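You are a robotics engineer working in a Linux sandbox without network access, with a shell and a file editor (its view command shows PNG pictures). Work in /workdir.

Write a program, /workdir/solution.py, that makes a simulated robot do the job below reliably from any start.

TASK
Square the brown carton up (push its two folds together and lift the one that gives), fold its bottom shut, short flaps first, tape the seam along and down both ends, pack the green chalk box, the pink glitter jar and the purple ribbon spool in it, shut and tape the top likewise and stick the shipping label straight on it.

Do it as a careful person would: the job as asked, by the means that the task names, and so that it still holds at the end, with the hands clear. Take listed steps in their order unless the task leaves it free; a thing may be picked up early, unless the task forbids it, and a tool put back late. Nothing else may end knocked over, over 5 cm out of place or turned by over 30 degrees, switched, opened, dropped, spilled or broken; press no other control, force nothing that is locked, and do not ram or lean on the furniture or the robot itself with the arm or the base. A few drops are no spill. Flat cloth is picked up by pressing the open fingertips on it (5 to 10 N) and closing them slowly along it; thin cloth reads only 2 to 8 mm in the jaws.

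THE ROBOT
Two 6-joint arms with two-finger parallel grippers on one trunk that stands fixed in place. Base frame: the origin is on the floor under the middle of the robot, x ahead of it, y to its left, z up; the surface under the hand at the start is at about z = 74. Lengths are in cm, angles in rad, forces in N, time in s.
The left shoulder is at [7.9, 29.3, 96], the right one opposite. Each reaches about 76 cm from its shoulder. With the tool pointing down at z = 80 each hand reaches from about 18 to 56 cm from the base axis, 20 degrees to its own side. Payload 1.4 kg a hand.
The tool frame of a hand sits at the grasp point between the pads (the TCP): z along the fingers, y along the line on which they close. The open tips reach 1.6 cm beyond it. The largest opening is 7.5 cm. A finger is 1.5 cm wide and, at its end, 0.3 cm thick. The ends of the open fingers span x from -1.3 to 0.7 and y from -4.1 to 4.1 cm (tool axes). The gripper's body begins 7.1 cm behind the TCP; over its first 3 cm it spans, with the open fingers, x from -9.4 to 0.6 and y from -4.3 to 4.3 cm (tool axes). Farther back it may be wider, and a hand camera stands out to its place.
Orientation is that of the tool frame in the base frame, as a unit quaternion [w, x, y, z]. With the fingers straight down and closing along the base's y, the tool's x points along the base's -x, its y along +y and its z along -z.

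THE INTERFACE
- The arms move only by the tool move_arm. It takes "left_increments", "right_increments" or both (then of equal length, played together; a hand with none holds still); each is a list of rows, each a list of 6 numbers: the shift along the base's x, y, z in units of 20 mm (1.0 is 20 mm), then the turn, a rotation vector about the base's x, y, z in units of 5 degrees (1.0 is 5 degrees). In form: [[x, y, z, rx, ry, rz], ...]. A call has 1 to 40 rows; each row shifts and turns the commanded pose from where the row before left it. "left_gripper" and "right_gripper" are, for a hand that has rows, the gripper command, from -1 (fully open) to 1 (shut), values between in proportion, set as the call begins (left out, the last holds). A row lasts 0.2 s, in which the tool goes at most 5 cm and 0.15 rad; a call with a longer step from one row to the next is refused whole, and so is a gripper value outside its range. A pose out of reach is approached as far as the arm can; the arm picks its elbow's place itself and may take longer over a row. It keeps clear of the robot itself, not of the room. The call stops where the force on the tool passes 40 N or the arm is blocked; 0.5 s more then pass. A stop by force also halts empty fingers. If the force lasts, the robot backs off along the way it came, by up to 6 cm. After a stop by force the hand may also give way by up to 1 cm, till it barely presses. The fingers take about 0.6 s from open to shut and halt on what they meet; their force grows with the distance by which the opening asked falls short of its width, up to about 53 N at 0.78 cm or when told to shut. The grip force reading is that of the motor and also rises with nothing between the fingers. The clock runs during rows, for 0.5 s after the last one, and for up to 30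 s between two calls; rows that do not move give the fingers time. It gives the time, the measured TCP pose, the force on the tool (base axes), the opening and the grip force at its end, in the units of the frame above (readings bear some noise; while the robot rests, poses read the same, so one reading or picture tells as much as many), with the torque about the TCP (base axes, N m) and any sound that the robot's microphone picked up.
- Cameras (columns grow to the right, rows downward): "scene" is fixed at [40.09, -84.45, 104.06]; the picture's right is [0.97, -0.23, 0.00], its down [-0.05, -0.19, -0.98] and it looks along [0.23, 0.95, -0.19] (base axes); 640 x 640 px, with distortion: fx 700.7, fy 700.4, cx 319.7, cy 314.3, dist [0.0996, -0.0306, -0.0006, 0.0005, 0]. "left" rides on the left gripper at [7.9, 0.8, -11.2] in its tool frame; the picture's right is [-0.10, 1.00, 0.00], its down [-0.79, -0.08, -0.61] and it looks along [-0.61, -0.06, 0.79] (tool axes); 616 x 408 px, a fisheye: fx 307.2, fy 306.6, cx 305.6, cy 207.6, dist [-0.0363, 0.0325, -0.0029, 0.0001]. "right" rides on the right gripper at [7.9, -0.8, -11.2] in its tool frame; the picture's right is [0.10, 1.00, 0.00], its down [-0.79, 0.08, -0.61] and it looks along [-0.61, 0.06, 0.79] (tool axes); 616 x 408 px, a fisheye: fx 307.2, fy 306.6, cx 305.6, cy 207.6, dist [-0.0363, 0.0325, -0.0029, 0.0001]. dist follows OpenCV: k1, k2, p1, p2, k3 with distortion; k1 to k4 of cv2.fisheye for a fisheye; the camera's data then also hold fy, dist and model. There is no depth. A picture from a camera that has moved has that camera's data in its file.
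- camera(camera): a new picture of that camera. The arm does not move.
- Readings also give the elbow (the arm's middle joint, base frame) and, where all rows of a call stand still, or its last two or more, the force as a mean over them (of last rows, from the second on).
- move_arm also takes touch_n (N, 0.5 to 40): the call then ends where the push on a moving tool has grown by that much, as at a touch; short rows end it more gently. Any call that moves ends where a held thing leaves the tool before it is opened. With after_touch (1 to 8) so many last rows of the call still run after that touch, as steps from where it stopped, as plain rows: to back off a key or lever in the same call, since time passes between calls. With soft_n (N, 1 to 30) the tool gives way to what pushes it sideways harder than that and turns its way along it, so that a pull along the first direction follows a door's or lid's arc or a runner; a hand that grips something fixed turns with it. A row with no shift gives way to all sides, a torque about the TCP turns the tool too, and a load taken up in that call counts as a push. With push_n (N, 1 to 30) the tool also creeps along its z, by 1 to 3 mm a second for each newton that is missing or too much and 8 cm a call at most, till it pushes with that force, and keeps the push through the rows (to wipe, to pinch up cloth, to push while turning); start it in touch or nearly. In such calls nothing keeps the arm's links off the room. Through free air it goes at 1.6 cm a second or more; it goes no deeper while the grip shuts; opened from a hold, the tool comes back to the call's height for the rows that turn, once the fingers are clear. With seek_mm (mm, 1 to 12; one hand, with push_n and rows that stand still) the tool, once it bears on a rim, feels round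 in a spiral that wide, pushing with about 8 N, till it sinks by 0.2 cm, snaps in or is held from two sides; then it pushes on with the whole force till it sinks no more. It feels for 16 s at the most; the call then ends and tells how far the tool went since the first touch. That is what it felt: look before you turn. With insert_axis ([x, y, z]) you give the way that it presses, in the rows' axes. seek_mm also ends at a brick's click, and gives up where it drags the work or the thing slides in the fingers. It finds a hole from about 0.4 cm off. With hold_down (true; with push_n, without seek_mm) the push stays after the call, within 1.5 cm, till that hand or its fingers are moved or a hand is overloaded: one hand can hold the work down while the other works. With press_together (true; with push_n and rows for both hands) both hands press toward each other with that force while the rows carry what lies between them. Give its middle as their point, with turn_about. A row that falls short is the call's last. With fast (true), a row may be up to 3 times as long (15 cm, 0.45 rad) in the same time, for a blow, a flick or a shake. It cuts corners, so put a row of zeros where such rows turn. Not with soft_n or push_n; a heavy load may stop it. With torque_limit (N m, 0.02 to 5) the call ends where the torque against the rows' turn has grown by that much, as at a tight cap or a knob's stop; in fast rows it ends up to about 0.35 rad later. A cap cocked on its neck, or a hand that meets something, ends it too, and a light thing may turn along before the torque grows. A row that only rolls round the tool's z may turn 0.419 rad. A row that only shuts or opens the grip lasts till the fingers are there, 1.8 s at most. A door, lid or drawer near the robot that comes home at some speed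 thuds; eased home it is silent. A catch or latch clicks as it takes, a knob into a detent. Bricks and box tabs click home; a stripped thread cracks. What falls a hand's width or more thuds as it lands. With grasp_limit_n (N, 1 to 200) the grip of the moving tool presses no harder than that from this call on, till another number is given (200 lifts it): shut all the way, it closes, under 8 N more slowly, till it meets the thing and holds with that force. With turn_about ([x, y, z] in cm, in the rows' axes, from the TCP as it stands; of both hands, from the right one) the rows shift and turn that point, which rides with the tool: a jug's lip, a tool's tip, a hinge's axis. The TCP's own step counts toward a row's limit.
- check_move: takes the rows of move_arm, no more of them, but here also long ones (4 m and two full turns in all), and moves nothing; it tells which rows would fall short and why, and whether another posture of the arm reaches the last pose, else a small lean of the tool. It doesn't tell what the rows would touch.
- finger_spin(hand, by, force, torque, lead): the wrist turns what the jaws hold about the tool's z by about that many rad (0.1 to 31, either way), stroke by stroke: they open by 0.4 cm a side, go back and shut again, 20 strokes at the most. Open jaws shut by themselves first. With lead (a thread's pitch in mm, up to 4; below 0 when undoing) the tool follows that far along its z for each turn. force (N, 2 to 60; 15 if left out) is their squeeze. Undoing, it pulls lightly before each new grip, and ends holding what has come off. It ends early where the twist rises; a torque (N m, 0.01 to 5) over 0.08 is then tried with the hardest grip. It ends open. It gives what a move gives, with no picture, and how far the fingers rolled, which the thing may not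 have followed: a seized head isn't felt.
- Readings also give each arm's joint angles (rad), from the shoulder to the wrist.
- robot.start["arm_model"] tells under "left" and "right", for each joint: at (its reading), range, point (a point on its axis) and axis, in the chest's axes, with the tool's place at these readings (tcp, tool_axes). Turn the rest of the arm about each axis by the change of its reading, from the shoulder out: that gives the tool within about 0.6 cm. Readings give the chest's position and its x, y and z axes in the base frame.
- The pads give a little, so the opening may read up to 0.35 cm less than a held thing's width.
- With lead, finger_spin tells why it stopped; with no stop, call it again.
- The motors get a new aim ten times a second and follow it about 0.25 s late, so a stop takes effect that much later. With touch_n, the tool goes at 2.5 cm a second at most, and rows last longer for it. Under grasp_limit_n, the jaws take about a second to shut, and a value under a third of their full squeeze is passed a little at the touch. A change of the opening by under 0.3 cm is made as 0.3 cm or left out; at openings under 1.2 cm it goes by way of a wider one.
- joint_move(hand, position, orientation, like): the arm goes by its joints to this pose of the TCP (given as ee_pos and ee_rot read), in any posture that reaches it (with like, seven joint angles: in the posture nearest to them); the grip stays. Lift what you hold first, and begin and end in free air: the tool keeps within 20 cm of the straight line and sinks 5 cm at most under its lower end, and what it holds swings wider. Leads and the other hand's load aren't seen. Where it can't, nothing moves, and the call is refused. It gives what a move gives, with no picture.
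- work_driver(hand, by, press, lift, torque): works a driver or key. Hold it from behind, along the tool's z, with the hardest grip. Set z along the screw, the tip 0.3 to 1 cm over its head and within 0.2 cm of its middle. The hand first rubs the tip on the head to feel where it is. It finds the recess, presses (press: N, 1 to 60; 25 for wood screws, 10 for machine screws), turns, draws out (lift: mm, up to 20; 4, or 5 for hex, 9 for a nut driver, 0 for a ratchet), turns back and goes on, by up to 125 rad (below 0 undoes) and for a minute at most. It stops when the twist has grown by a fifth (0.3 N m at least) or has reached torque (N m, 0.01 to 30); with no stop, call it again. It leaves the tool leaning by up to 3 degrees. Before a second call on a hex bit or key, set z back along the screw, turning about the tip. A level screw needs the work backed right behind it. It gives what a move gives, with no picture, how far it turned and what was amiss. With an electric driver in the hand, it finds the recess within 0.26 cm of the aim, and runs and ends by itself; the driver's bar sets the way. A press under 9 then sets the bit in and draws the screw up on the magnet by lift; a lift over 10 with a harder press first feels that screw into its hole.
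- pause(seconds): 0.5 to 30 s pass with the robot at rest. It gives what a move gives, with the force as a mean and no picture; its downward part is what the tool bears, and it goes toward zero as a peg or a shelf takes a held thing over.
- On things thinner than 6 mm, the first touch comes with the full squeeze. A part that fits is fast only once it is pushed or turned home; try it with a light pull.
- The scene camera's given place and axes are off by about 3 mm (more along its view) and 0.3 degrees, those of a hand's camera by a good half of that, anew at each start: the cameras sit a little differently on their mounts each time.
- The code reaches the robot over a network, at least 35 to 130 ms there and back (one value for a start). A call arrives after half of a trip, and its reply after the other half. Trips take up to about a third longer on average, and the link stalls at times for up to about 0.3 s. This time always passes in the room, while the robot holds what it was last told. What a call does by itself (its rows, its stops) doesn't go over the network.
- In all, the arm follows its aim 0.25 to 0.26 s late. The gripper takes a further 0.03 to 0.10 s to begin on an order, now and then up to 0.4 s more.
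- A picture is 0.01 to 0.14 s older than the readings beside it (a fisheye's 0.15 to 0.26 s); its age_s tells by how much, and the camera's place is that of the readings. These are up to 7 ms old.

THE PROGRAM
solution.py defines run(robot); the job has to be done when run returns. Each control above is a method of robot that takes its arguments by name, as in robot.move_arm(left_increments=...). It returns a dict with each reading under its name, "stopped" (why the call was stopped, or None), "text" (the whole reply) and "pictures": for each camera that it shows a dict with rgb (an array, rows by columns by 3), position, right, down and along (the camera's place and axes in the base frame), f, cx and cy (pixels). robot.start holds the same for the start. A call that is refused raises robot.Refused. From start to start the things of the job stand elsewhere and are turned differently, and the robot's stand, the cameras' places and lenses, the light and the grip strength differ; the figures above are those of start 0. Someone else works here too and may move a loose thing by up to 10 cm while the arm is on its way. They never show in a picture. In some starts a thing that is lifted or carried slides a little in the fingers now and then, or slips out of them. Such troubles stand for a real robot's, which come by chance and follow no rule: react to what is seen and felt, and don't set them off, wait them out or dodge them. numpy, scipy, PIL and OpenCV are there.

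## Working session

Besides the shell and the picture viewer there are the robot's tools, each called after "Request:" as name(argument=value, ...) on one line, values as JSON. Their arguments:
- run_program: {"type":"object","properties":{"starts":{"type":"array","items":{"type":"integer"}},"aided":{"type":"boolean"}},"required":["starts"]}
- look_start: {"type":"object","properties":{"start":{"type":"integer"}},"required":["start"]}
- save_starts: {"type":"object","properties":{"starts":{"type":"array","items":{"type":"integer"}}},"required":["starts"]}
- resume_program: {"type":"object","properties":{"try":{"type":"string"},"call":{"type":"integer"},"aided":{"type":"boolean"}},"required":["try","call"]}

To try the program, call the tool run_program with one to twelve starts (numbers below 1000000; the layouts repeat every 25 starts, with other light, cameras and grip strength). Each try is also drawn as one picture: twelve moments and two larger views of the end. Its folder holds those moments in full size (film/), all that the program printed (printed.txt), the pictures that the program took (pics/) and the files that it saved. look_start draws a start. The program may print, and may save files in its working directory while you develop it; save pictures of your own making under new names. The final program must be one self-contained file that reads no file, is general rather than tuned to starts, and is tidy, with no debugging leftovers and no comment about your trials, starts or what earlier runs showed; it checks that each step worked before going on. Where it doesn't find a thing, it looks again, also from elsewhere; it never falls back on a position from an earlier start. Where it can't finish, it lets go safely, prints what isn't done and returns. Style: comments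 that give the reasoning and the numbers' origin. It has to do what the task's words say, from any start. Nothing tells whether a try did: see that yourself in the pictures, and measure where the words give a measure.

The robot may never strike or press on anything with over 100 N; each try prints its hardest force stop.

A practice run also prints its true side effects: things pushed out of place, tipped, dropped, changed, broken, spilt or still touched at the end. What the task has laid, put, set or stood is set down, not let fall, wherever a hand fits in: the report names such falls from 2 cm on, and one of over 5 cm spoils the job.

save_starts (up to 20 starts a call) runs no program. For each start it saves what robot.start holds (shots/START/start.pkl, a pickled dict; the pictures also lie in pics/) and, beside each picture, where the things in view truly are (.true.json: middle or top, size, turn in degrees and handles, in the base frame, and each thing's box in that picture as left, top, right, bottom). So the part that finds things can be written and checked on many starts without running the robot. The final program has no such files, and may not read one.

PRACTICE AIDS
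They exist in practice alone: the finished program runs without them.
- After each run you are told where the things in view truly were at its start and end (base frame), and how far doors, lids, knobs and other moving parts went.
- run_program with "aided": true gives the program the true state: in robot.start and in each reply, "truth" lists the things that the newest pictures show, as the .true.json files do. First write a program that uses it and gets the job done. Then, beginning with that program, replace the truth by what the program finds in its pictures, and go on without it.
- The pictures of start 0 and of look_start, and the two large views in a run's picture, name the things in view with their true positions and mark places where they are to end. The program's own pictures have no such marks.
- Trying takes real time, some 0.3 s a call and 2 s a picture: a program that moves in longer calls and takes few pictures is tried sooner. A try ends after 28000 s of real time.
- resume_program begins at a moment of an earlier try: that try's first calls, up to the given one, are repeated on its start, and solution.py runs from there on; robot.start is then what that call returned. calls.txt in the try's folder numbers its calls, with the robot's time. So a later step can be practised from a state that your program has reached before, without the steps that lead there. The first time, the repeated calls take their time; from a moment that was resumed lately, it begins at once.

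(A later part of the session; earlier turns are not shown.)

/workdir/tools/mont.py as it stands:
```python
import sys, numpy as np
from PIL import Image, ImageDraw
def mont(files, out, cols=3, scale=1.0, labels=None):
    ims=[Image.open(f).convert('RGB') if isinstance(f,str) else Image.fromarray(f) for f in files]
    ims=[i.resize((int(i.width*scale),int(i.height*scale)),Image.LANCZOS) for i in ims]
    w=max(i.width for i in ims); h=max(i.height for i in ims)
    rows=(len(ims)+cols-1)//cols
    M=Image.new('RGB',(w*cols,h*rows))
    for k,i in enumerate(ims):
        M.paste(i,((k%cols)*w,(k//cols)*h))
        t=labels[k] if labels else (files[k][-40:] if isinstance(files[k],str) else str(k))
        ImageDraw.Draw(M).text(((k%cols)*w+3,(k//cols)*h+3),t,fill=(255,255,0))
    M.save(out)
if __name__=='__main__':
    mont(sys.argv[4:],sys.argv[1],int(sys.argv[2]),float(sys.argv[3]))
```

```bash
cd /workdir && cat src/35_carton.py src/38_square.py src/40_box.py
```

```text
# ---------------------------------------------------------------- the squared carton
# Its place is a frame on the table under its middle: x along the seams and toward the left
# arm, y toward the robot. Its working end faces up, or, while it lies, the robot.

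HALF = vec(10.35, 7.33, 5.28)  # half of the shut carton's outer size
FLAP = 7.0
CREASE = 5.1  # from the middle to the long flaps' creases; the short ones' are 0.4 nearer
OPEN_HALF = CREASE + FLAP


class Carton:
    def __init__(self, place):
        self.place, self.lying, self.shear = place, True, 0.0
        self.flaps = np.zeros(4)  # at the working end: left, right, near, far; 0 is open, 90 shut
        self.taped, self.sealed = False, False  # whether that end is taped, and whether the other is
        self.was = None  # the carton as it was before a move that has not been checked yet

    def expect(self, **state):
        """Notes what the move that now begins should make of it."""
        self.was = copy(self)
        vars(self).update(state)

    def middle(self):
        return self.place + Z * (HALF[1] * cosd(self.shear) if self.lying else HALF[2] if self.sealed else OPEN_HALF)

    def lid(self):
        """The frame level with the creases of the upper long flaps."""
        return self.middle() + CREASE * Z

    def top(self):
        """The frame on the upper face of the shut flaps."""
        return self.middle() + HALF[2] * Z

    def parts(self):
        body = self.middle() @ Pose(R=rot(X, -90 * self.lying))
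        along, across, sheets = 10.3 * X, 7.3 * vec(sind(self.shear), cosd(self.shear), 0), []
        for out, side, crease, angle in zip((along, -along, across, -across), (across, across, along, along),
                                            (4.7, 4.7, CREASE, CREASE), self.flaps):
            sheets.append([out + g * side + z * Z for g in (1, -1) for z in (CREASE, -CREASE)])
            for end, angle in ((1, angle), (-1, 90 * self.sealed)):
                flap = FLAP * (end * Z * cosd(angle) - unit(out) * sind(angle))
                sheets.append([out + g * (side - 0.65 * unit(side)) + end * crease * Z + t * flap for g in (1, -1) for t in (0, 1)])
        return [(body(sheet), "card") for sheet in sheets]

    def block(self):
        corners = self.place.inv()(np.vstack([sheet for sheet, _ in self.parts()]))
        return self.place @ Pose((corners.max(0) + corners.min(0)) / 2), np.ptp(corners, axis=0) / 2

    def fitted(self, views):
        """A copy with place, shear and flaps corrected to the outline in the views, and how well it fits."""
        def model(x, y, yaw, shear):
            seen.place, seen.shear = flat(x, y, yaw), shear
            return seen.parts()

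        def with_flap(k, angle):
            seen.flaps[k] = angle
            # A flap that is seen against card only keeps the angle it is meant to have.
            return sum(patch.evidence(seen.parts()) for patch in patches) - 3 * abs(angle - self.flaps[k])

        seen, patches = copy(self), patches_of(views, self.middle().p, 25)
        seen.flaps, seen.was = self.flaps.copy(), None
        numbers, _ = fit(patches, model, [(*numbers_of(self.place), self.shear)], vec(3, 3, 10, 8))
        model(*numbers)
        for k in range(0 if self.taped else 4):
            seen.flaps[k] = max(range(-20, 101, 5), key=lambda angle: with_flap(k, angle))
        numbers, quality = fit(patches, model, [numbers], vec(0.7, 0.7, 3, 3))
        model(*numbers)
        return seen, quality


def see_carton(rig, carton):
    """Measures the carton from the fixed camera and from each free hand; returns the pictures.
    Its last move may have failed, so it is also tried as it was before."""
    rig.room["carton"] = carton.block()
    hands = [outlooks(rig, side, carton.middle().p, (37, 45), (35, 55), ["carton"]) for side in SIDES if not rig.arms[side].holds]
    views = []
    for _ in range(3):
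        views = [view for hand in hands for view in islice(hand, 1)] + [rig.look("scene")] + views[:len(hands)]
        seen, quality = max((guess.fitted(views) for guess in (carton, carton.was) if guess), key=lambda found: found[1])
        compare(rig, seen, quality, views)  # DEV
        if quality > 0.72:
            vars(carton).update(vars(seen))
            rig.room["carton"] = carton.block()
            return views
    raise Trouble("the carton does not look as it should")


def confirm(rig, carton):
    """With the hands about to touch it: makes sure that nobody has moved the carton meanwhile."""
    seen, patches = copy(carton), patches_of([rig.look("scene")], carton.middle().p, 25)

    def model(x, y, yaw):
        seen.place = flat(x, y, yaw)
        return seen.parts()

    if patches:
        numbers, quality = fit(patches, model, [numbers_of(carton.place)], vec(3, 3, 10))
        note("  confirm", numbers - numbers_of(carton.place), quality, agreement(patches, carton.parts()))  # DEV
        if quality > agreement(patches, carton.parts()) + 0.12:
            raise Trouble("the carton has been moved")


# ---------------------------------------------------------------- squaring

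def measure_flat(rig):
    """The flat carton's place, to a millimetre or two, from its outline in both hands' pictures."""
    carton = rig.things["flat carton"]
    views = [view for side in SIDES for view in islice(outlooks(rig, side, carton.p, (32, 40, 48), through=["flat carton"]), 1)]
    if not recognise(rig, views + [rig.look("scene")], "flat carton"):
        find(rig, "flat carton", "right")
    carton = rig.things["flat carton"]
    matches = [(view, match) for view in views if (match := match_flat(view, carton))]
    if matches:
        def misses(numbers):
            return np.concatenate([((view.project(flat(*numbers)(points)) - pixels) * normals).sum(1) for view, (points, pixels, normals) in matches])

        put(rig, "flat carton", flat(*least_squares(misses, numbers_of(carton)).x))
    showflat(rig, len(matches))  # DEV
    return rig.things["flat carton"]


def confirm_flat(rig):
    carton = rig.things["flat carton"]
    if not alike(refine([rig.look("scene")], "flat carton", [carton])[0], carton, 2.5, 8):
        raise Trouble("the flat carton has been moved")


def sliding_way(now, goal):
    """The flat carton is first shifted, then turned on the spot."""
    shifted = Pose(goal.p, now.R)
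    return [a.toward(b, t) for a, b in ((now, shifted), (shifted, goal)) for t in (0.25, 0.5, 0.75, 1)]


def drag_flat(rig, goal):
    """Presses fingertips on the flat carton, where they grip better than the table does, and slides
    it toward goal. One hand shifts it; it takes two, far apart, to turn it, by 40 degrees at a time."""
    now = rig.things["flat carton"]
    if np.linalg.norm(goal.p - now.p) > 4:
        goal, spots = Pose(goal.p, now.R), [{"right": vec(x, y, 0.6)} for x, y in ((0, 0), (7, 0), (-7, 0), (0, 6), (0, -6))]
    else:
        goal = Pose(goal.p, rot(Z, np.clip(heading(now.R.T @ goal.R[:, 0]), -40, 40)) @ now.R)
        spots = [{side: vec(g * x, g * y, 0.6) for side, g in SIDES.items()}
                 for x, y in product((-14, -8, 8, 14), (-9, 0, 9)) if (now.R @ (x, y, 0))[1] > 7]
    way = [now.toward(goal, t) for t in np.linspace(0, 1, 5)]

    def best_grip(side, spot):
        grips = [(min(1.2, ease(rig, side, [pose @ grip for pose in way[::2]], 0, ("flat carton", "table"))) - abs(lean) / 100, grip)
                 for lean in (0, 15, 30, 45) for grip in (tip_at(spot, aslant(bearing, lean)) for bearing in range(0, 360, 30))]
        return max(grips, key=lambda option: option[0])

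    def merit(grips):
        lever = np.linalg.norm(grips["right"][1](TIP)[:2])
        return min(score for score, _ in grips.values()) + lever * (0.06 if len(grips) > 1 else -0.02)

    for side in SIDES:
        park(rig, side)
    grips = max(({side: best_grip(side, spot) for side, spot in option.items()} for option in spots), key=merit)
    grips = {side: grip for side, (_, grip) in grips.items()}

    def move(poses, up=0.0, speed=1.0, **options):
        paths = {side: rig.line(side, *[pose @ grip + up * Z for pose in poses], speed=speed, spin=0.06) for side, grip in grips.items()}
        count = max(map(len, paths.values()))
        rig.play({side: [path[k * len(path) // count] for k in range(count)] for side, path in paths.items()}, **options)

    for side, grip in grips.items():
        travel(rig, side, eased(rig, side, now @ grip + 4 * Z), gap=0)
    confirm_flat(rig)
    move([now], speed=0.7)
    move([now] * 3, pushes=dict.fromkeys(grips, -4.5 * Z))
    put(rig, "flat carton", goal)
    move(way[1:], rest=2)
    move([goal] * 2, pushes=dict.fromkeys(grips, NO_PUSH))
    move([goal], 4)


FOLD = 17.35  # from the flat carton's middle to the middle of a fingertip that touches a fold


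def fold_tool(side, x, z):
    """Fingertips at a fold, in the flat carton's frame: the hand slants away from the carton, one
    finger above the other, so that the raised fold lodges between their tips."""
    g = SIDES[side]
    return tip_at(vec(x, 0, z), rot(Z, 10 * g) @ axes(vec(-g, 0, -1), x=Y))


def rising_fold(angle, x=-FOLD, z=0.0):
    """The right hand where the raised fold is when the short walls (14 cm) stand at that angle."""
    return fold_tool("right", x + 14 * (1 - cosd(angle)), z + 14 * sind(angle))


def square_up(rig):
    """The left hand backs the low fold; the right pushes the other toward it and lifts it. Returns
    the carton as it should then lie."""
    flat_carton = rig.things["flat carton"]
    u = flat_carton.R[:, 0]

    def both(x, z, **options):
        rig.play({side: rig.line(side, flat_carton @ fold_tool(side, x[side], z[side]), speed=0.4) for side in SIDES}, **options)

    def tips():
        return {side: flat_carton.inv()(rig.where(side)(TIP)) for side in SIDES}

    def arc(first, last, force, sink, backed=True):
        angles = np.linspace(first, last, int(abs(last - first) / 4) + 2)[1:]
        path = [flat_carton @ rising_fold(a, x["right"] + (a > 90), floor["right"] - sink) for a in angles]
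        rig.play({"right": path, "left": [rig.aim("left")]}, pushes={"right": force, "left": backed * (-(force @ u) * u - 2 * Z)})
        st(rig, f"arc {last}"); angles_(rig)  # DEV

    x = {side: g * (FOLD + 0.9) for side, g in SIDES.items()}
    for side, gap in (("left", 0), ("right", 0.7)):
        travel(rig, side, flat_carton @ fold_tool(side, x[side], 5), gap=gap)
    both(x, dict.fromkeys(SIDES, 2.0))
    rig.settle(*SIDES)
    confirm_flat(rig)
    # The table gives the tips' true height. They stay pressed on it, lest they ride up onto the
    # card, while the right one slides the carton against the left.
    down = dict.fromkeys(SIDES, -0.8)
    both(x, down, pushes={"left": -2 * Z})
    floor = {side: tip[2] for side, tip in tips().items()}
    st(rig, "table"); note(tips())  # DEV
    x["right"] = tips()["left"][0] - 2 * FOLD + 0.6
    both(x, down)
    st(rig, "touch"); note(tips())  # DEV
    touching = tips()
    if any(tip[2] > floor[side] + 0.3 for side, tip in touching.items()):
        raise Trouble("a fingertip rides on the carton")
    # The folds give from about 12 N on, and need 10 N till the walls stand at 40 degrees.
    both(x, down, pushes={"left": -16 * u - 3 * Z, "right": 15 * u - Z}, rest=4)
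    st(rig, "push"); note(tips())  # DEV
    x = {side: tip[0] for side, tip in touching.items()}
    for first, last, force in ((0, 10, 16), (10, 22, 15), (22, 40, 10), (40, 60, 4), (60, 90, 2)):
        arc(first, last, force * unit(u * (20 + 14 * cosd(last)) - Z * 14 * sind(last)), 0.5 + min(1, last / 60))
        if np.linalg.norm(rig.lag("right")) > 4.5:
            raise Trouble("the carton did not open")
    # Creases spring back by two fifths, so the walls are bent on to 135 degrees and held there.
    # For that the right fingers straddle the fold and press down, and the left hand makes way.
    rig.go("right", flat_carton @ rising_fold(90, x["right"] + 1, floor["right"] + 0.3), gap=3.5, speed=0.5, rest=1)
    arc(90, 91, u - 8 * Z, 0.9)
    arc(91, 102, u - 10 * Z, 0.9)
    rig.go("left", rig.aim("left") + (4 * u + Z), push=NO_PUSH)
    rig.go("left", rig.aim("left") + (4 * u + 9 * Z))
    arc(102, 124, -7 * Z, 0.9, backed=False)
    rig.robot.pause(seconds=15)
    arc(124, 85, NO_PUSH, 0.9, backed=False)
    rig.shift("right", 4 * Z - 4 * u)
    del rig.room["flat carton"]
    return Carton(flat_carton @ Pose((x["left"] - 10.6, 0, 0)))


# ---------------------------------------------------------------- moving the carton

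def pinch(pitch, splay, flip):
    """Tool pose, about the lying carton's middle, that pinches the upper long flap halfway along,
    the fingers pitch degrees off the flap's plane and splay degrees off the crease."""
    lean = vec(0, -cosd(pitch), -sind(pitch))
    return Pose(vec(0, CREASE, 7.15) - 3.5 * lean, axes(X * cosd(splay) + lean * sind(splay), y=flip * np.cross(lean, X)))


def standing_way(rig, lying, place):
    """How a hand takes the lying carton by a bottom flap and stands it on its top flaps at place:
    the side and the tool's poses, or None. No wrist can turn all of the quarter turn, so the flap
    bends a little at the start, and at the end the carton tips over its edge by itself."""
    stood = place @ Pose(R=rot(X, 90)) + OPEN_HALF * Z
    corners = np.array([(0, y, z) for y in (-OPEN_HALF, OPEN_HALF) for z in (-HALF[1], HALF[1])])

    def tilted(angle):
        return stood.turned(rot(place.R[:, 0], angle - 90), place(HALF[1] * Y))

    def fits(side, pose):
        return rig.margin(side, pose) > 0.06 and from_trunk(arm_balls(side, inverse(side, pose)[0], hand_balls(6))[:-8]) > 1.0

    options = []
    for side, *grasp in (("left", 130, 1), ("left", 135, 1), ("left", 120, 1), ("right", 55, -1), ("right", 85, -1), ("right", 105, -1)):
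        low = next((p for p in range(20, 50, 3) if all(fits(side, lying @ pinch(p, *grasp) + (back * lying.R[:, 1] - 1.8 * Z)) for back in (0, 7))), 0)
        high = next((p for p in range(90, 60, -2) if fits(side, tilted(p) @ pinch(0, *grasp) + 4 * Z)
                     and fits(side, stood @ pinch(p - 90, *grasp) + 4 * Z)), 0)
        if low and high:
            options.append((2 * high - low, low, high, side, grasp))
    for _, low, high, side, grasp in sorted(options, reverse=True):
        first, level, lift = lying @ pinch(low, *grasp), (0.6 - 3.5 * sind(low)) * Z, []
        for t in np.linspace(0, 1, 21)[1:]:
            pose = lying.toward(tilted(high), t)
            pose += (TABLE + 4.0 * min(1, 2 * t) - pose(corners)[:, 2].min()) * Z
            lift.append(pose @ pinch(low * max(0, 1 - 1.5 * t) ** 1.5, *grasp))
        if all(rig.margin(side, pose) > 0.02 for pose in lift):
            note("  stand", low, high, side, grasp)  # DEV
            return side, [first + (7 * lying.R[:, 1] + level), first + level, first + Z, *lift,
                          tilted(high) @ pinch(0, *grasp), stood @ pinch(high - 90, *grasp)]
    return None


def stand_up(rig, carton, place):
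    way = standing_way(rig, carton.middle(), place)
    if not way:
        raise Trouble("no hand can stand the carton up")
    side, (before, around, shut, *lift, on_edge, stood) = way
    park(rig, OTHER[side])
    travel(rig, side, before, gap=6.0)
    confirm(rig, carton)
    rig.go(side, around, speed=1.2)
    rig.go(side, shut, speed=0.6, gap=0, rest=1)
    st(rig, 'shut', side)  # DEV
    carton.expect(place=place, lying=False)
    rig.play({side: lift})
    rig.go(side, on_edge, stood, speed=0.7)
    rig.grip(side, 4)
    rig.shift(side, -2 * stood.R[:, 2], speed=1)
    rise(rig, side, 5, speed=1.2)


def flap_grips(height):
    """Pinches, in the standing carton's frame, of the near long flap whose crease is at that height."""
    return [Pose((x, 7.15, height + FLAP - 2.3), aslant(bearing, lean)) for lean in (0, 10, -10, 20, -20) for x in (0, -4, 4) for bearing in (0, 180)]


def carry_carton(rig, carton, goal):
    """Pinches the near long flap of the open carton and takes the carton toward goal, as far as the
    wrist can turn, with its far edge just trailing on the table."""
    park(rig, "left")
    for part in (1, 0.6, 0.35):
        way = [carton.place.toward(goal, t) for t in np.linspace(0, part, 16)]
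        score, grip = max(((min(0.8, ease(rig, "right", [pose @ grip for pose in way[::5]], 5, ["carton"])), grip)
                           for grip in flap_grips(carton.lid().p[2] - TABLE)), key=lambda option: option[0])
        if score > 0.3:
            break
    travel(rig, "right", eased(rig, "right", way[0] @ grip + 6 * Z), gap=5.0)
    confirm(rig, carton)
    rig.go("right", way[0] @ grip, speed=1.2)
    rig.grip("right", 0)
    carton.expect(place=way[-1])
    rig.play({"right": [pose @ grip + 0.8 * Z for pose in way] + [way[-1] @ grip]})
    rig.grip("right", 4.0)
    rise(rig, "right", 6)


def pivot_grip(side, out=0.0):
    """Tool pose, about a point of an end wall, that touches it with one corner of one fingertip."""
    splay, pitch, roll, tip = {"left": (40, 90, 225, (-1.3, 2.3, 1.6)), "right": (72, 30, 30, (0.7, -2.3, 1.6))}[side]
    inward = -SIDES[side] * X
    fingers = inward * cosd(splay) - (Y * cosd(pitch) + Z * sind(pitch)) * sind(splay)
    return tip_at(-(HALF[0] + out) * inward, axes(fingers, x=inward) @ rot(Z, roll), vec(*tip))


def turning_way(carton, goal):
    """Where the line between the two pivots is as the carton is taken, lifted and set down at goal.
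    The pivots lie 4 cm to the robot's side of its middle, so that its weight turns it."""
    hold, foot = (vec(4.0, 0.3), -HALF[[2, 1]]) if carton.lying else (vec(4.5, -0.5), -vec(HALF[1], OPEN_HALF))
    first = carton.middle() @ Pose((0, *hold))
    high = TABLE + np.hypot(*(hold - foot)) + 1.2
    last = goal @ Pose((0, -hold[1], hold[0] - foot[0] - 0.3))
    return first, first + (high - first.p[2]) * Z, last + (high - last.p[2]) * Z, last


def quarter_turn(rig, carton, goal):
    """Lifts the carton between two fingertips set on its end walls: it swings a quarter turn,
    top away from the robot, and is set down so. Two fingers a side would bind and slip."""
    first, high, over, last = turning_way(carton, goal)

    def carry(pose, speed, squeeze=6.0, rest=0):
        ends = {side: pose @ pivot_grip(side, -0.3) for side in SIDES}
        count = int(np.linalg.norm(ends["left"].p - rig.aim("left").p) / speed) + 3
        rig.play({side: [rig.aim(side).toward(ends[side], (k + 1) / count) for k in range(count)] for side in SIDES},
                 pushes={side: -g * squeeze * pose.R[:, 0] for side, g in SIDES.items()}, rest=rest)
        showpivots(rig, pose)  # DEV

    for side in SIDES:
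        travel(rig, side, first @ pivot_grip(side, 3), gap=4.0)
    confirm(rig, carton)
    carry(first, 0.5, 0)
    carry(first, 0.5)
    carton.expect(place=goal, lying=not carton.lying, flaps=np.zeros(4), taped=False, sealed=True)
    carry(high, 0.4, rest=4)
    carry(over, 0.8)
    carry(last, 0.4)
    carry(last, 0.5, 0)
    rig.play({side: rig.line(side, last @ pivot_grip(side, 3), speed=0.7) for side in SIDES})
```

```bash
cd /workdir && cat src/50_flaps.py src/90_main.py; sed -n '/===== 3/,$p' runs/082_start3/log.txt | cut -c1-220 | head -90
```

```text
# ---------------------------------------------------------------- flaps
# Tool poses are in the carton's lid frame.

OVERBEND = 138  # a crease that is held there for some seconds springs back to about level


def short_flap_tool(side, angle):
    """The tool on a short flap at that angle, 5.4 cm from its crease, and the way it pushes.
    The pads touch, as they grip; the fingers' flanks would slide."""
    inward = -SIDES[side] * X
    along, normal = inward * sind(angle) + Z * cosd(angle), inward * cosd(angle) - Z * sind(angle)
    point = -10.17 * inward - 0.4 * Z + 5.4 * along - 0.2 * normal
    if side == "left":
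        return tip_at(point, aslant(0, np.interp(angle, (0, 45, 105, 150), (85, 50, 45, 25)))), normal
    return tip_at(point, aslant(95, np.interp(angle, (90, 150), (25, 22))), vec(0.2, -1.75, 1.6)), normal


def fold_short(rig, carton):
    """Both hands fold both short flaps at once, so that their pushes on the light carton cancel."""
    lid = carton.lid()

    def at(side, angle, out=0.0, up=0.0):
        return lid @ (short_flap_tool(side, angle)[0] + vec(SIDES[side] * out, 0, up))

    for side, gap in (("left", 3.0), ("right", 3.5)):
        travel(rig, side, at(side, 0, 1.2, 4), gap=gap)
    confirm(rig, carton)
    rig.play({side: rig.line(side, at(side, 0, 1.2), at(side, 0), speed=0.8) for side in SIDES})
    now, forces = 0, dict.fromkeys(SIDES, 3.0)
    for goal in (9, 25, 45, 70, 105, OVERBEND):
        normals = {side: lid.R @ short_flap_tool(side, goal)[1] for side in SIDES}
        for _ in range(3 if goal < OVERBEND else 2):
            angles = np.linspace(now, goal, max(3, int((goal - now) / 5)) + 1)[1:]
            rig.play({side: [at(side, angle) for angle in angles] for side in SIDES},
                     pushes={side: forces[side] * normals[side] for side in SIDES})
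            # A hand that lags pushes harder: the arm yields 1 cm to 1.2 N across the fingers.
            now, behind = goal, {side: -rig.lag(side) @ normals[side] for side in SIDES}
            for side in SIDES:
                forces[side] = np.clip(forces[side] + np.clip(1.2 * behind[side], -1.5, 2), 1, 10)
            showbox(rig, f'{goal} behind {f1(behind.values())} F {f1(forces.values())}')  # DEV
            if max(behind.values()) < 1.2:
                break
    carton.flaps[:2] = 90
    rig.robot.pause(seconds=8)
    rig.play({side: [at(side, angle) for angle in np.linspace(OVERBEND - 8, 85, 7)] for side in SIDES}, pushes=dict.fromkeys(SIDES, NO_PUSH))
    rig.play({side: rig.line(side, rig.aim(side) + (3 * Z - 5 * rig.aim(side).R[:, 2])) for side in SIDES})


def long_flap_tool(g, angle, back=0.0):
    """The left hand pinching the left upper corner of a long flap (g = 1: the near one)."""
    along = -g * Y * sind(angle) + Z * cosd(angle)
    fingers = -X * cosd(17) - along * sind(17)
    return Pose(vec(9.0, 7.15 * g, 0) + 5.4 * along - back * fingers, axes(fingers, x=-along))


def crease_long(rig, carton, g):
    """Rolls a long flap in; it springs back to 40 degrees. A pinch turns it by torque alone,
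    where a push from the side would slide the light carton away."""
    k = 2 if g > 0 else 3
    lid, first = carton.lid() @ Pose((7.3 * g * sind(carton.shear), 0, 0)), np.clip(carton.flaps[k], -10, 20)

    def through(*angles):
        return {"left": [lid @ long_flap_tool(g, angle) for angle in np.linspace(*angles)]}

    park(rig, "right")
    travel(rig, "left", lid @ long_flap_tool(g, first, 5), gap=5.0)
    confirm(rig, carton)
    rig.go("left", lid @ long_flap_tool(g, first), speed=1.0)
    rig.grip("left", 0)
    st(rig, 'shut', 'left')  # DEV
    rig.play(through(first, first, 2), pushes={"left": -5 * Z})
    rig.play(through(first, 76, 20), rest=12)
    showbox(rig)  # DEV
    carton.flaps[k] = 40
    rig.play(through(72, 46, 7), pushes={"left": NO_PUSH})
    rig.grip("left", 3.0)
    rig.go("left", lid @ long_flap_tool(g, 46, 5), speed=1.2)


EDGE = vec(0.5, 0, 1.6)  # the fingertips' straight edge, which touches when the hand leans its way

HOLD = 11.5  # N; the creases yield to about 10, and at 14 the robot takes the arm for blocked


def holding_tool(z, lean):
    return tip_at(vec(6.5, 0, z), aslant(0, lean + max(0, z - 2)), EDGE)


def hold_shut(rig, carton):
    """Presses both creased long flaps down with the left hand's fingers, one on each."""
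    lid = carton.lid()
    # The steeper the hand, the less its soft wrist bends.
    lean = next((lean for lean in range(28, 36, 2) if all(rig.margin("left", lid @ holding_tool(z, lean)) > 0.1 for z in (2, 7.5))), 36)
    travel(rig, "left", lid @ holding_tool(7.5, lean), gap=7.5)
    confirm(rig, carton)
    rig.go("left", lid @ holding_tool(3.5, lean), speed=0.7)
    rig.go("left", lid @ holding_tool(2, lean), speed=0.4, gap=4.0, push=-4 * Z)
    # The fingers now stay as they are: closing, they would drag one flap over the other.
    rig.go("left", lid @ holding_tool(0.2, lean), speed=0.25, push=-HOLD * Z, rest=3)
    st(rig, f'down {lean}', 'left'); showbox(rig)  # DEV
    if (rig.where("left")(EDGE) - lid.p)[2] > 1.6:
        raise Trouble("the long flaps do not go down")


# ---------------------------------------------------------------- the job
# Each step looks at what is there and does what is still missing, so it can be taken again.

class Job:
    def __init__(self, rig):
        self.rig, self.carton, self.gun_home = rig, None, None

    def look_round(self):
        survey(self.rig)
        self.gun_home = self.rig.things["gun"]

    def make_room(self):
        rig = self.rig
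        self.works, working = zip(*(choose_work(rig, sealed) for sealed in (False, True)))
        self.packing, packing = choose_packing(rig, self.works)
        self.squaring, squaring = choose_squaring(rig, self.works[0])
        self.swept = np.vstack([*working, packing])
        everything = np.vstack([self.swept, squaring, dots(rig.room["flat carton"])])
        # The nearest things first: they may bar the way to the others.
        for name in sorted(ITEMS, key=lambda name: np.hypot(*(rig.things[name].p[:2] - (6, 30)))):
            clear_item(rig, name, everything, 2)
        # The gun is turned on the table for the working grip; at once if it is in the way anyhow.
        self.stage, _ = choose("lay the gun", gun_places(rig, self.swept, (CARRY_GRIP, WORK_GRIP)))
        if to_block(squaring, *rig.room["gun"]) < 1.5:
            both = [option for option in gun_places(rig, everything, (CARRY_GRIP, WORK_GRIP)) if option[0] > 0.6]
            aside, _ = choose("lay the gun aside", both or gun_places(rig, everything, [CARRY_GRIP]))
            self.stage = aside if both else self.stage
            move_gun(rig, aside)

    def square(self):
        rig = self.rig
        if "flat carton" in rig.room:
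            for _ in range(8):
                if alike(measure_flat(rig), self.squaring, 1.8, 6):
                    break
                drag_flat(rig, self.squaring)
            else:
                raise Trouble("the flat carton does not slide into place")
            self.carton = square_up(rig)
        see_carton(rig, self.carton)

    def stand(self):
        if self.carton.lying:
            stand_up(self.rig, self.carton, self.works[0])
            see_carton(self.rig, self.carton)

    def bring(self, place, cm, degrees):
        """Carries the open carton to place; each try may leave it a little more off."""
        for slack in (1, 1, 1.3, 1.6, 2):
            if alike(self.carton.place, place, slack * cm, slack * degrees):
                return
            carry_carton(self.rig, self.carton, place)
            see_carton(self.rig, self.carton)
        raise Trouble("the carton does not come to stand where it should")

    def fold(self):
        rig, carton = self.rig, self.carton
        if carton.flaps[2:].max() < 20:
            self.bring(self.works[carton.sealed], 1.8, 4)
        for _ in range(7):
            if carton.flaps[:2].min() < 60:
                fold_short(rig, carton)
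            elif carton.flaps[2:].min() < 25:
                crease_long(rig, carton, -1 if carton.flaps[3] < 25 else 1)
            else:
                return
            see_carton(rig, carton)
        raise Trouble("the flaps do not stay folded")

    def tape(self):
        rig, carton = self.rig, self.carton
        park(rig, "left")
        move_gun(rig, self.stage)
        take_gun(rig, WORK_GRIP)
        tape_seam(rig, carton)
        lay_gun(rig, self.stage)
        views = see_carton(rig, carton)
        if carton.flaps[2:].min() < 70:
            raise Trouble("the tape does not hold the flaps")
        carton.flaps[:], carton.taped = 90, True
        dump_views(f'tape{int(carton.sealed)}.pkl', views, carton=carton)  # DEV

    def turn_over(self):
        rig, carton = self.rig, self.carton
        for _ in range(5):
            if carton.sealed and not carton.lying:
                return
            # After its first quarter turn its middle lies 3 cm beyond the work place, to end there.
            quarter_turn(rig, carton, self.works[0] @ Pose(-3 * Y * (not carton.lying)))
            see_carton(rig, carton)
        raise Trouble("the carton does not turn over")

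    def pack(self):
        rig, carton = self.rig, self.carton
        for name in ITEMS:
            if name in rig.things:
                self.bring(self.packing, 2.5, 8)
                clear_item(rig, name, dots(rig.room["carton"]), 3)
                pack_item(rig, name, carton)
                see_carton(rig, carton)

    def label(self):
        if not self.rig.arms["left"].holds:
            take_label(self.rig)
        stick_label(self.rig, self.carton)
        views = see_carton(self.rig, self.carton)
        dump_views('labelled.pkl', views, carton=self.carton)  # DEV

    def tidy(self):
        park(self.rig, "left")
        move_gun(self.rig, self.gun_home)
        park(self.rig, "right")

    def let_go(self):
        """After trouble: frees the hands, puts back what they carry and takes them out of the way."""
        rig = self.rig
        back_off(rig)
        for side, arm in rig.arms.items():
            name = arm.holds and arm.holds[0]
            if name == "gun" and abs(rig.gap(side) - HANDLE) < 0.4:
                lay_gun(rig, rig.things[name])
            elif name in ITEMS and holding(rig, side, name):
                set_down(rig, side, rig.things[name])
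            elif name and name != "label":
                # It has slipped out, and is looked for from under the hand on.
                fallen = rig.where(side) @ arm.holds[1].inv()
                put(rig, name, flat(*numbers_of(fallen)))
                arm.holds, arm.held, arm.weight, arm.push_at = None, np.zeros((0, 4)), 0.0, TIP
        for side in SIDES:
            park(rig, side)


STEPS = [("find the things", Job.look_round), ("make room", Job.make_room), ("square the carton", Job.square),
         ("stand it up", Job.stand), ("fold its bottom", Job.fold), ("tape its bottom", Job.tape),
         ("turn it over", Job.turn_over), ("pack it", Job.pack), ("fold its top", Job.fold), ("tape its top", Job.tape),
         ("stick the label on", Job.label), ("put the gun back", Job.tidy)]


def run(robot):
    job = Job(Rig(robot))
    work(job, STEPS)


def work(job, steps):
    """Takes each step, up to four times; says what is left undone if one will not work."""
    troubles = Trouble, job.rig.robot.Refused
    for k, (what, step) in enumerate(steps):
        for attempt in range(5):
            try:
                if attempt:
                    job.let_go()
                if attempt == 4:
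                    continue
                if attempt and job.carton:
                    see_carton(job.rig, job.carton)
                step(job)
                break
            except troubles as trouble:
                print(f"Could not {what}: {trouble}")
                trouble_note(trouble)  # DEV
        else:
            print("Not done:", ", ".join(what for what, _ in steps[k:]))
            return
        step_note(job, what)  # DEV
    print("The carton is packed, taped and labelled.")
===== 3 stand it up
  stand 26 90 left [135, 1]
  confirm [ 0.  -0.   0.2] 0.98 0.98
#166 shut l tip 37.9 -14.3 91.0 lag 0.3 -0.4 0.5 (0 -1 -1) F (0 0 -1) g 0.26
  #176 SEE 46.4 -12.4 135.5 S sh 3 (0 0 -5 0) q 0.96 | err -0.0 0.5 0.0 3 wall 84.7 B 0,0,0,-4 T 0,0,2,0
CKPT 4 176 371.6
===== 4 fold its bottom
  confirm [0.  0.1 0.1] 0.98 0.97
  #181 9 behind -0.1 -0.3 F 2.9 2.6 box 45.6 -12.3 86.1 yaw 139 z (0 0 -10) wall 85.5 B 9,9,0,-4 T 0,0,1,0
  #182 25 behind -0.1 0.7 F 2.8 3.5 box 44.2 -14.5 86.1 yaw 155 z (0 0 -10) wall 69.0 B 11,12,-2,-6 T 0,0,-,0
  #183 45 behind -0.4 0.3 F 2.3 3.9 box 42.1 -14.6 86.1 yaw 168 z (0 0 -10) wall 47.2 B 8,10,-4,-6 T 0,0,-,0
  #184 70 behind 0.6 0.1 F 3.0 3.9 box 42.4 -14.4 86.1 yaw 173 z (0 0 -10) wall 35.3 B 8,7,-5,-7 T 0,0,-,0
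  #185 105 behind 3.0 0.3 F 5.0 4.3 box 42.7 -14.5 86.1 yaw 175 z (0 0 -10) wall 29.3 B 9,9,-7,-8 T 0,0,-,-1
  #186 105 behind 3.1 0.3 F 7.0 4.7 box 42.7 -14.5 86.1 yaw 175 z (0 0 -10) wall 29.3 B 10,9,-7,-8 T 0,0,-,-1
  STOP 187 stopped in row 3 (left hand): the arm was blocked (hand on something outside); the commanded pose is now the measured one
TROUBLE stopped in row 3 (left hand): the arm was blocked (hand on something outside); the commanded pose is now the measured one ['fold_short:rig.play({side: [at(side, angle) for ang']
  #205 SEE 40.1 -9.3 159.6 S sh 24 (0 0 0 0) q 0.94 | err 0.1 0.3 0.0 1 wall 64.9 B 0,1,-1,-6 T 0,0,1,0
  confirm [0.  0.1 1. ] 0.93 0.93
  #218 SEE 45.9 -13.8 136.3 S sh 22 (5 0 0 -5) q 0.96 | err -0.1 0.3 0.0 2 wall 65.2 B 0,1,0,-6 T 0,-,1,0
  confirm [0.  0.1 0.3] 0.97 0.97
  #223 9 behind 0.6 -0.6 F 3.7 2.3 box 45.0 -13.5 86.1 yaw 138 z (0 0 -10) wall 71.7 B 8,10,0,-6 T 0,0,1,-
  #224 25 behind 0.0 -0.8 F 3.7 1.4 box 41.5 -15.8 86.1 yaw 164 z (0 0 -10) wall 59.7 B 3,5,0,-6 T 0,0,-,0
  #225 45 behind -0.0 0.4 F 3.7 1.8 box 41.6 -15.9 86.1 yaw 167 z (0 0 -10) wall 50.3 B 7,6,-2,-8 T 0,0,-,0
  #226 70 behind 0.8 0.6 F 4.6 2.5 box 41.5 -15.7 86.1 yaw 169 z (0 0 -10) wall 42.6 B 9,7,-5,-11 T 0,0,-,-1
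  #227 105 behind 3.1 0.7 F 6.6 3.3 box 41.5 -15.6 86.1 yaw 171 z (0 0 -10) wall 39.6 B 10,8,-6,-14 T 0,0,-,-2
  ERR 228 left [-0.003, 0.093, 0.068, 0.134] fold_short
  #228 105 behind 3.0 0.7 F 8.6 4.2 box 41.5 -15.6 86.1 yaw 171 z (0 0 -10) wall 39.5 B 10,8,-6,-14 T 0,0,-,-2
  STOP 229 stopped in row 3 (left hand): the arm was blocked (hand on something outside); the commanded pose is now the measured one
TROUBLE stopped in row 3 (left hand): the arm was blocked (hand on something outside); the commanded pose is now the measured one ['fold_short:rig.play({side: [at(side, angle) for ang']
  SOUND 241 ['thud, thud, thud, thud']
  #247 SEE 199.3 28.2 22.2 S sh -450 (5 0 0 -5) q 0.00 | err -195.2 49.2 -86.1 -22 wall None B -,-,-,- T -,-,-,-
  ERR 248 left [-0.003, 0.085, -0.162, 0.109] travel
  #252 SEE 125.3 -141.3 59.0 S sh 154 (5 0 0 -5) q 0.00 | err 56.7 180.1 -86.1 -59 wall None B -,-,-,- T -,-,-,-
  ERR 253 left [-0.01, 0.058, -0.136, 0.099] travel
  STOP 255 row 3 (row 3: the arm would meet the other arm; short by 1.2 cm and 0.07 rad)
  STOP 257 row 3 (row 3: the arm would meet the other arm; short by 1.0 cm and 0.052 rad)
  STOP 259 row 3 (row 3: the arm would meet the other arm; short by 1.0 cm and 0.052 rad)
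TROUBLE row 3 (row 3: the arm would meet the other arm; short by 1.0 cm and 0.052 rad) ['outlooks:yield look_from(rig, side, pose)', 'look_from:travel(rig, side, pose, rest=2)', 'travel:return rig.play({side: path[1:]}, 
  #267 SEE 390.3 62.1 -154.0 S sh -1025 (5 0 0 -5) q 0.00 | err 378.1 -115.0 -86.1 -26 wall None B -,-,-,- T -,-,-,-
  ERR 268 left [-0.003, 0.085, -0.162, 0.107] travel
  #272 SEE 1551.2 -1610.2 -41.0 S sh 1544 (5 0 0 -5) q 0.00 | err -2227.0 198.3 -86.1 41 wall None B -,-,-,- T -,-,-,-
  ERR 273 left [-0.009, 0.05, -0.129, 0.096] travel
  STOP 275 row 3 (row 3: the arm would meet the other arm; short by 1.0 cm and 0.052 rad)
  STOP 277 row 3 (row 3: the arm would meet the other arm; short by 1.1 cm and 0.07 rad)
  STOP 279 row 3 (row 3: the arm would meet the other arm; short by 1.1 cm and 0.07 rad)
TROUBLE row 3 (row 3: the arm would meet the other arm; short by 1.1 cm and 0.07 rad) ['outlooks:yield look_from(rig, side, pose)', 'look_from:travel(rig, side, pose, rest=2)', 'travel:return rig.play({side: path[1:]}, {
```

```bash
cd /workdir && for s in 8 13 16; do echo "== $s"; grep -A9 -E "===== (4|8) " runs/082_start$s/log.txt | grep -E "behind|SEE" | cut -c1-130 | head -14; done; ls runs/082_start3/pics | sed -n 50,80p | tr '\n' ' '; ls runs/082_start3/film; sed -n 176,190p runs/082_start3/calls.txt | cut -c1-200; cat src/dev.py
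```

```text
== 8
  #181 9 behind 0.0 -0.3 F 3.0 2.7 box 45.5 -12.7 86.2 yaw 139 z (0 0 -10) wall 87.0 B 8,9,0,-6 T 0,0,2,-
  #182 25 behind 0.1 0.8 F 3.1 3.6 box 45.5 -12.9 86.1 yaw 139 z (0 0 -10) wall 87.3 B 23,12,0,-6 T 0,0,1,-
  #183 45 behind 0.1 1.4 F 3.3 5.4 box 45.5 -12.8 86.1 yaw 139 z (0 0 -10) wall 87.3 B 43,25,0,-6 T 0,0,1,-
  #184 45 behind 0.1 0.5 F 3.4 6.0 box 45.5 -12.8 86.1 yaw 139 z (0 0 -10) wall 87.3 B 44,38,0,-6 T 0,0,1,-
  #185 70 behind 0.1 -0.5 F 3.5 5.4 box 45.5 -12.9 86.1 yaw 139 z (0 0 -10) wall 87.4 B 73,77,0,-6 T 0,0,2,-
  #186 105 behind -0.2 -0.5 F 3.3 4.8 box 45.5 -12.9 86.1 yaw 139 z (0 0 -10) wall 87.4 B 116,115,0,-6 T 0,0,2,-
  #187 138 behind -0.1 -0.7 F 3.2 3.9 box 45.5 -12.9 86.1 yaw 139 z (0 0 -10) wall 87.5 B 149,153,0,-6 T 0,0,2,-
  #195 SEE 45.6 -12.7 137.3 S sh 2 (90 90 0 -5) q 0.94 | err 0.0 0.4 0.0 1 wall 88.2 B 90,93,0,-6 T 0,0,2,-
  #418 SEE 43.6 -10.4 107.9 S sh -4 (0 0 0 0) q 0.91 | err 0.1 0.1 -0.1 0 wall 87.2 B 90,90,90,- T 0,-1,0,0
  #431 SEE 48.5 -18.2 139.6 S sh -4 (0 0 0 0) q 0.88 | err 0.2 0.1 -0.1 0 wall 87.2 B 90,-,90,90 T 0,-1,0,0
  #436 9 behind 0.3 -0.3 F 3.4 2.7 box 48.1 -18.1 79.2 yaw 140 z (0 0 10) wall 87.2 B 90,90,-,90 T 6,7,0,0
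  #437 25 behind 0.3 0.7 F 3.7 3.6 box 48.1 -18.1 79.2 yaw 140 z (0 0 10) wall 87.2 B 90,90,-,90 T 22,11,0,0
  #438 45 behind 0.4 1.8 F 4.2 5.6 box 48.1 -18.1 79.2 yaw 140 z (0 0 10) wall 87.2 B 90,90,90,- T 41,18,0,0
  #439 45 behind 0.2 0.6 F 4.4 6.3 box 48.1 -18.1 79.2 yaw 140 z (0 0 10) wall 87.2 B 90,90,-,90 T 43,34,0,0
== 13
  #147 9 behind 0.1 0.1 F 3.1 3.1 box 45.7 -10.9 86.1 yaw 138 z (0 0 -10) wall 86.8 B 11,11,0,1 T 0,0,1,0
  #148 25 behind 0.1 1.0 F 3.2 4.3 box 45.7 -10.9 86.1 yaw 138 z (0 0 -10) wall 86.8 B 27,16,0,1 T 0,0,1,0
  #149 45 behind 0.1 0.5 F 3.4 5.0 box 45.7 -10.9 86.1 yaw 138 z (0 0 -10) wall 86.8 B 48,40,0,1 T 0,0,1,0
  #150 70 behind 0.1 -0.2 F 3.5 4.7 box 45.7 -11.0 86.1 yaw 138 z (0 0 -10) wall 87.0 B 77,73,-1,-1 T 0,0,1,0
  #151 105 behind -0.5 -0.6 F 2.9 3.9 box 45.6 -11.0 86.1 yaw 138 z (0 0 -10) wall 87.5 B 122,111,-1,-1 T 0,0,2,0
  #152 138 behind -0.1 -0.6 F 2.9 3.2 box 45.7 -11.0 86.1 yaw 138 z (0 0 -10) wall 87.5 B 149,142,-1,-1 T 0,0,2,0
  #160 SEE 45.7 -10.9 136.3 S sh 2 (90 90 0 0) q 0.94 | err 0.0 0.1 0.0 1 wall 87.5 B 90,86,-1,-1 T 0,0,1,-
  #426 SEE 50.5 -15.2 -45.3 S sh 1 (5 0 0 0) q 0.94 | err -0.6 -0.0 -0.0 1 wall 89.1 B 90,90,90,90 T 1,0,0,0
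== 16
  #174 9 behind 0.1 -0.2 F 3.1 2.7 box 45.9 -13.9 86.1 yaw 138 z (0 0 -10) wall 88.2 B 11,11,0,-4 T 0,0,1,-
  #175 25 behind 0.2 0.9 F 3.3 3.9 box 46.0 -14.0 86.1 yaw 139 z (0 0 -10) wall 88.4 B 26,14,0,-4 T 0,0,1,-
  #176 45 behind 0.2 0.9 F 3.6 4.9 box 46.0 -14.0 86.1 yaw 139 z (0 0 -10) wall 88.4 B 48,35,0,-4 T 0,0,1,-
  #177 70 behind -0.0 -0.4 F 3.5 4.4 box 46.0 -14.0 86.1 yaw 139 z (0 0 -10) wall 88.4 B 80,76,0,-4 T 0,0,1,-
  #178 105 behind -0.4 -0.3 F 3.1 4.1 box 46.0 -14.0 86.1 yaw 139 z (0 0 -10) wall 88.4 B 120,110,0,-4 T 0,0,1,-
  #179 138 behind -0.3 -0.6 F 2.8 3.4 box 46.0 -14.0 86.1 yaw 139 z (0 0 -10) wall 88.4 B 150,147,0,-4 T 0,0,1,-
  #187 SEE 46.2 -13.8 139.2 S sh 1 (90 90 0 0) q 0.94 | err 0.2 0.3 0.0 -0 wall 88.4 B 90,89,0,-4 T 0,0,1,-
069_left.png 083_left.json 083_left.png 085_left.json 085_left.png 087_left.json 087_left.png 089_left.json 089_left.png 109_right.json 109_right.png 111_right.json 111_right.png 113_right.json 113_right.png 131_right.json 131_right.png 133_right.json 133_right.png 136_left.json 136_left.png 138_right.json 138_right.png 139_scene.json 139_scene.png 145_scene.json 145_scene.png 152_left.json 152_left.png 155_right.json 155_right.png 00_0s.png
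01_28s.png
02_73s.png
03_125s.png
04_174s.png
05_244s.png
06_282s.png
07_352s.png
08_400s.png
09_448s.png
10_534s.png
11_561s.png
176 371.9 s camera
177 377.2 s move_arm
178 380.0 s move_arm
179 380.0 s camera
180 382.2 s move_arm
181 383.4 s move_arm
182 384.6 s move_arm
183 385.9 s move_arm
184 387.5 s move_arm
185 389.5 s move_arm
186 390.7 s move_arm
187 392.3 s move_arm
188 393.3 s move_arm
189 394.4 s move_arm
190 395.6 s move_arm


# ======================= development hooks (not in the final program)
import pickle, base64, time, traceback
np.set_printoptions(precision=1, suppress=True, linewidth=200)
_log = open('log.txt', 'w')
def note(*a): print(*[round(float(x), 2) if isinstance(x, (float, np.floating)) else x for x in a], file=_log, flush=True)
f1 = lambda v: ' '.join('%.1f' % x for x in v)
f0 = lambda v: '(' + ' '.join('%d' % round(x) for x in v) + ')'
class Counted:
    def __init__(s, robot, n=0): s.r = robot; s.n = n; s.start = robot.start; s.Refused = robot.Refused; s.truth = {}; s.ever = {}; s.see(robot.start)
    def see(s, r):
        if r.get('truth'):
            s.truth = {t['name'].replace('brown carton ', ''): t for t in r['truth']}; s.ever.update(s.truth)
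    def __getattr__(s, k):
        f = getattr(s.r, k)
        def g(**kw):
            r = f(**kw); s.n += 1; s.see(r); return r
        return g
_send = Rig.send
def _send2(self, told, gaps=None, **o):
    try: _send(self, told, gaps, **o)
    except Halted as e: note('  STOP', self.robot.n, str(e)[:140]); raise
    finally:
        for s in told:
            e = (inverse(s, self.arms[s].told)[0] - self.arms[s].read)[:4]
            if np.abs(e).max() > 0.125: note('  ERR', self.robot.n, s, np.round(e, 3).tolist(), [f.name for f in traceback.extract_stack() if f.name not in ('play','_play2','_send2','send','go')][-1])
        snd = [str(v) for k, v in self.reply.items() if 'sound' in k or 'hear' in k]
        if snd and set(snd[0].split(', ')) - {'rip', 'snap'}: note('  SOUND', self.robot.n, snd)
Rig.send = _send2
_play = Rig.play
def _play2(self, paths, *a, **o):
    for s, P in paths.items():
        q, m = min((self.arms[s].joints(p) for p in P), key=lambda x: x[1])
        if m < 0.01: note('  !! margin', self.robot.n, s, m, q)
    return _play(self, paths, *a, **o)
Rig.play = _play2
def st(rig, tag='', *sides):
    for s in sides or SIDES:
        w = rig.where(s)
        note(f'#{rig.robot.n} {tag} {s[0]} tip', f1(w(TIP)), 'lag', f1(rig.lag(s)), f0(np.degrees(log(w.R @ rig.aim(s).R.T))), 'F', f0(rig.reply[s + '_wrist_force']), 'g', rig.gap(s))
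def flapstr(T):
    g = lambda n: '%d' % round(T[n]['now']) if n in T else '-'
    wall = next((T[n]['now'] if n != 'back wall' else 180 - T[n]['now'] for n in ('left wall', 'right wall', 'back wall') if n in T), None)
    return f'wall {wall} B ' + ','.join(g(f'{n} bottom flap') for n in ('left', 'right', 'front', 'back')) + ' T ' + ','.join(g(f'{n} top flap') for n in ('left', 'right', 'front', 'back'))
def angles_(rig): note('     ', flapstr(rig.robot.truth))
def checkpoint(name, job):
    rig = job.rig; robot, reply = rig.robot, rig.reply; rig.robot = None; rig.reply = {k: v for k, v in reply.items() if k != 'pictures'}
    pickle.dump((robot.n, _plain((job, OFFSET.copy(), robot.ever))), open(f'ckpt_{name}.pkl', 'wb')); rig.robot, rig.reply = robot, reply
    note('CKPT', name, robot.n, reply['clock'])
def _plain(o):
    if type(o).__module__ not in ('builtins', 'numpy') and hasattr(o, '__dict__'): return ('__obj__', type(o).__name__, _plain(o.__dict__))
    if isinstance(o, dict): return {k: _plain(v) for k, v in o.items()}
    if isinstance(o, (list, tuple)): return type(o)(_plain(v) for v in o)
    return o
def _rich(o):
    if isinstance(o, tuple) and len(o) == 3 and isinstance(o[0], str) and o[0] == '__obj__':
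        x = object.__new__(globals()[o[1]]); x.__dict__.update(_rich(o[2])); return x
    if isinstance(o, dict): return {k: _rich(v) for k, v in o.items()}
    if isinstance(o, (list, tuple)): return type(o)(_rich(v) for v in o)
    return o
def restore(robot):
    n, o = pickle.loads(base64.b64decode(CKPT)); job, OFFSET[:], ever = _rich(o)
    job.rig.sounds = ''; job.rig.robot = Counted(robot, n); job.rig.robot.ever = {**ever, **job.rig.robot.ever}
    return job
def true_flat(T):
    if 'back wall' not in T: return None
    t = T['back wall']; u = unit(vec(*t['centre'][:2], 0) - vec(*t['pivot'][:2], 0))
    return flat(*(vec(*t['pivot']) + 17 * u)[:2], heading(u))
def showflat(rig, tag=''):
    t = true_flat(rig.robot.ever)
    if t: note(f'  #{rig.robot.n} flat', numbers_of(rig.things['flat carton']), 'err', numbers_of((t + OFFSET).inv() @ rig.things['flat carton']), tag)
def dump_views(path, views, **more):
    pickle.dump(([{**{k: _plain(x) for k, x in v.__dict__.items() if k not in ('arm','tints','light','chroma')}, 'side': v.arm and v.arm.side} for v in views], _plain(more)), open(path, 'wb'))
def load_views(path, arms=None):
    L, more = pickle.load(open(path, 'rb')); out = []
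    for d in L:
        v = object.__new__(View); v.__dict__.update(_rich(d)); v.arm = v.side and (arms[v.side] if arms else Arm(v.side)); v.tints = {}; g = v.grey; v.balance(g); out.append(v)
    return out, _rich(more)
PIV={'front bottom flap':(0,-7.15,-5.1),'back bottom flap':(0,7.15,-5.1),'front top flap':(0,-7.15,5.1),'back top flap':(0,7.15,5.1),
     'right bottom flap':(-10.17,0,-4.7),'left bottom flap':(10.17,0,-4.7),'right top flap':(-10.17,0,4.7),'left top flap':(10.17,0,4.7)}
OFFSET=vec(0,0,0)
def true_box(rig):
    T=rig.robot.truth; k=[n for n in PIV if n in T]; A=[PIV[n] for n in k]; B=[T[n]['pivot'] for n in k]
    for n,p in (('brown carton',(0,-7.15,0)),('back wall',(0,7.15,0)),('right wall',(-10.17,0,0)),('left wall',(10.17,0,0))):
        if n in T: A.append(p); B.append(T[n]['centre'])
    A,B=np.array(A,float),np.array(B,float)
    if len(A)<3 or np.linalg.svd(A-A.mean(0))[1][1]<1: return Pose()
    wall = next((T[n]['now'] if n != 'back wall' else 180 - T[n]['now'] for n in ('left wall', 'right wall', 'back wall') if n in T), 90)
    A=np.column_stack([A[:,0]+A[:,1]*cosd(wall)*-1,A[:,1]*sind(wall),A[:,2]])
    R=Rotation.align_vectors(B-B.mean(0),A-A.mean(0))[0].as_matrix()
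    return Pose(B.mean(0)-R@A.mean(0)+OFFSET,R)
def showbox(rig,tag=''):
    if not rig.robot.truth: return
    b=true_box(rig); note(f'  #{rig.robot.n} {tag} box',f1(b.p),'yaw %.0f'%heading(b.R[:,0]),'z',f0(b.R[:,2]*10),flapstr(rig.robot.truth))
def showpivots(rig,pose):
    if not rig.robot.truth: return
    b=true_box(rig); T={'left':vec(-1.3,2.3,1.6),'right':vec(0.7,-2.3,1.6)}
    note(f'  #{rig.robot.n} z %.1f'%pose.p[2],'box',f1(pose.inv()(b.p)),'yaw %.0f'%wrap(heading(b.R[:,0])-heading(pose.R[:,0]),180),'tilt %.0f'%heading((pose.R.T@b.R[:,2])[[2,1]]),
         *[f'{s[0]} in box {f1(b.inv()(rig.where(s)(T[s])))} lag {f1(pose.R.T@rig.lag(s,T[s]))}' for s in SIDES])
def compare(rig,carton,quality,views):
    b=true_box(rig); m=carton.middle()
    note(f'  #{rig.robot.n} SEE',f1(numbers_of(carton.place)),'LS'[not carton.lying],'sh %.0f'%carton.shear,f0(carton.flaps),'q %.2f'%quality,
         *(('| err',f1(m.inv()(b.p)),'%.0f'%wrap(heading(b.R[:,0])-heading(m.R[:,0]),180),flapstr(rig.robot.truth)) if rig.robot.truth else ()))
    dump_views(f'see_{rig.robot.n}.pkl',views,carton=carton,truth=rig.robot.truth)
NAMES={'chalk box':'green chalk box','glitter jar':'pink glitter jar','ribbon spool':'purple ribbon spool'}
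def showitem(rig,name,side='left'):
    t=rig.robot.truth.get(NAMES[name])
    if t: note('   ',name,'in box',f1(true_box(rig).inv()(vec(*t['centre'])+OFFSET)+5.2*Z),'tilt',t.get('tilt'),'in hand',f1(rig.where(side).inv()(vec(*t['centre'])+OFFSET)))
def showgun(rig,grip):
    t=rig.robot.truth.get('blue tape gun')
    if t: g=rig.where('right')@grip.inv(); note('    gun centre off',f1(g.inv()(vec(*t['centre'])+OFFSET)-(-14.15,5.05,2.9)),'yaw',t['yaw'],'tilt',t['tilt'])
def showlabel(rig,L):
    t=rig.robot.truth.get('shipping label')
    if t: note(f'  #{rig.robot.n}','label',f1(L.inv()(vec(*t['centre'])+OFFSET)),'yaw',wrap(t['yaw']+90-heading(L.R[:,0]),180),t['tilt'],t['foot_top_z'])
def trouble_note(e):
    note('TROUBLE', str(e)[:150], [f'{f.name}:{f.line[:40]}' for f in traceback.extract_tb(e.__traceback__)[2:] if f.name not in ('play','_play2','_send2','send','go')])
def step_note(job, what):
    k = [w for w, _ in STEPS].index(what)
    if k == 0 and true_flat(job.rig.robot.ever):
        OFFSET[:] = job.rig.things['flat carton'].p - true_flat(job.rig.robot.ever).p; note('offset', OFFSET)
    checkpoint(str(k + 1), job); note('=====', k + 1, STEPS[k + 1][0] if k < 11 else 'END')
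def steps(job, first, last): work(job, STEPS[first:last])
def run(robot):
    try: experiment(robot)
    except Exception as e: note('CRASH', repr(e)[:150]); trouble_note(e)
```

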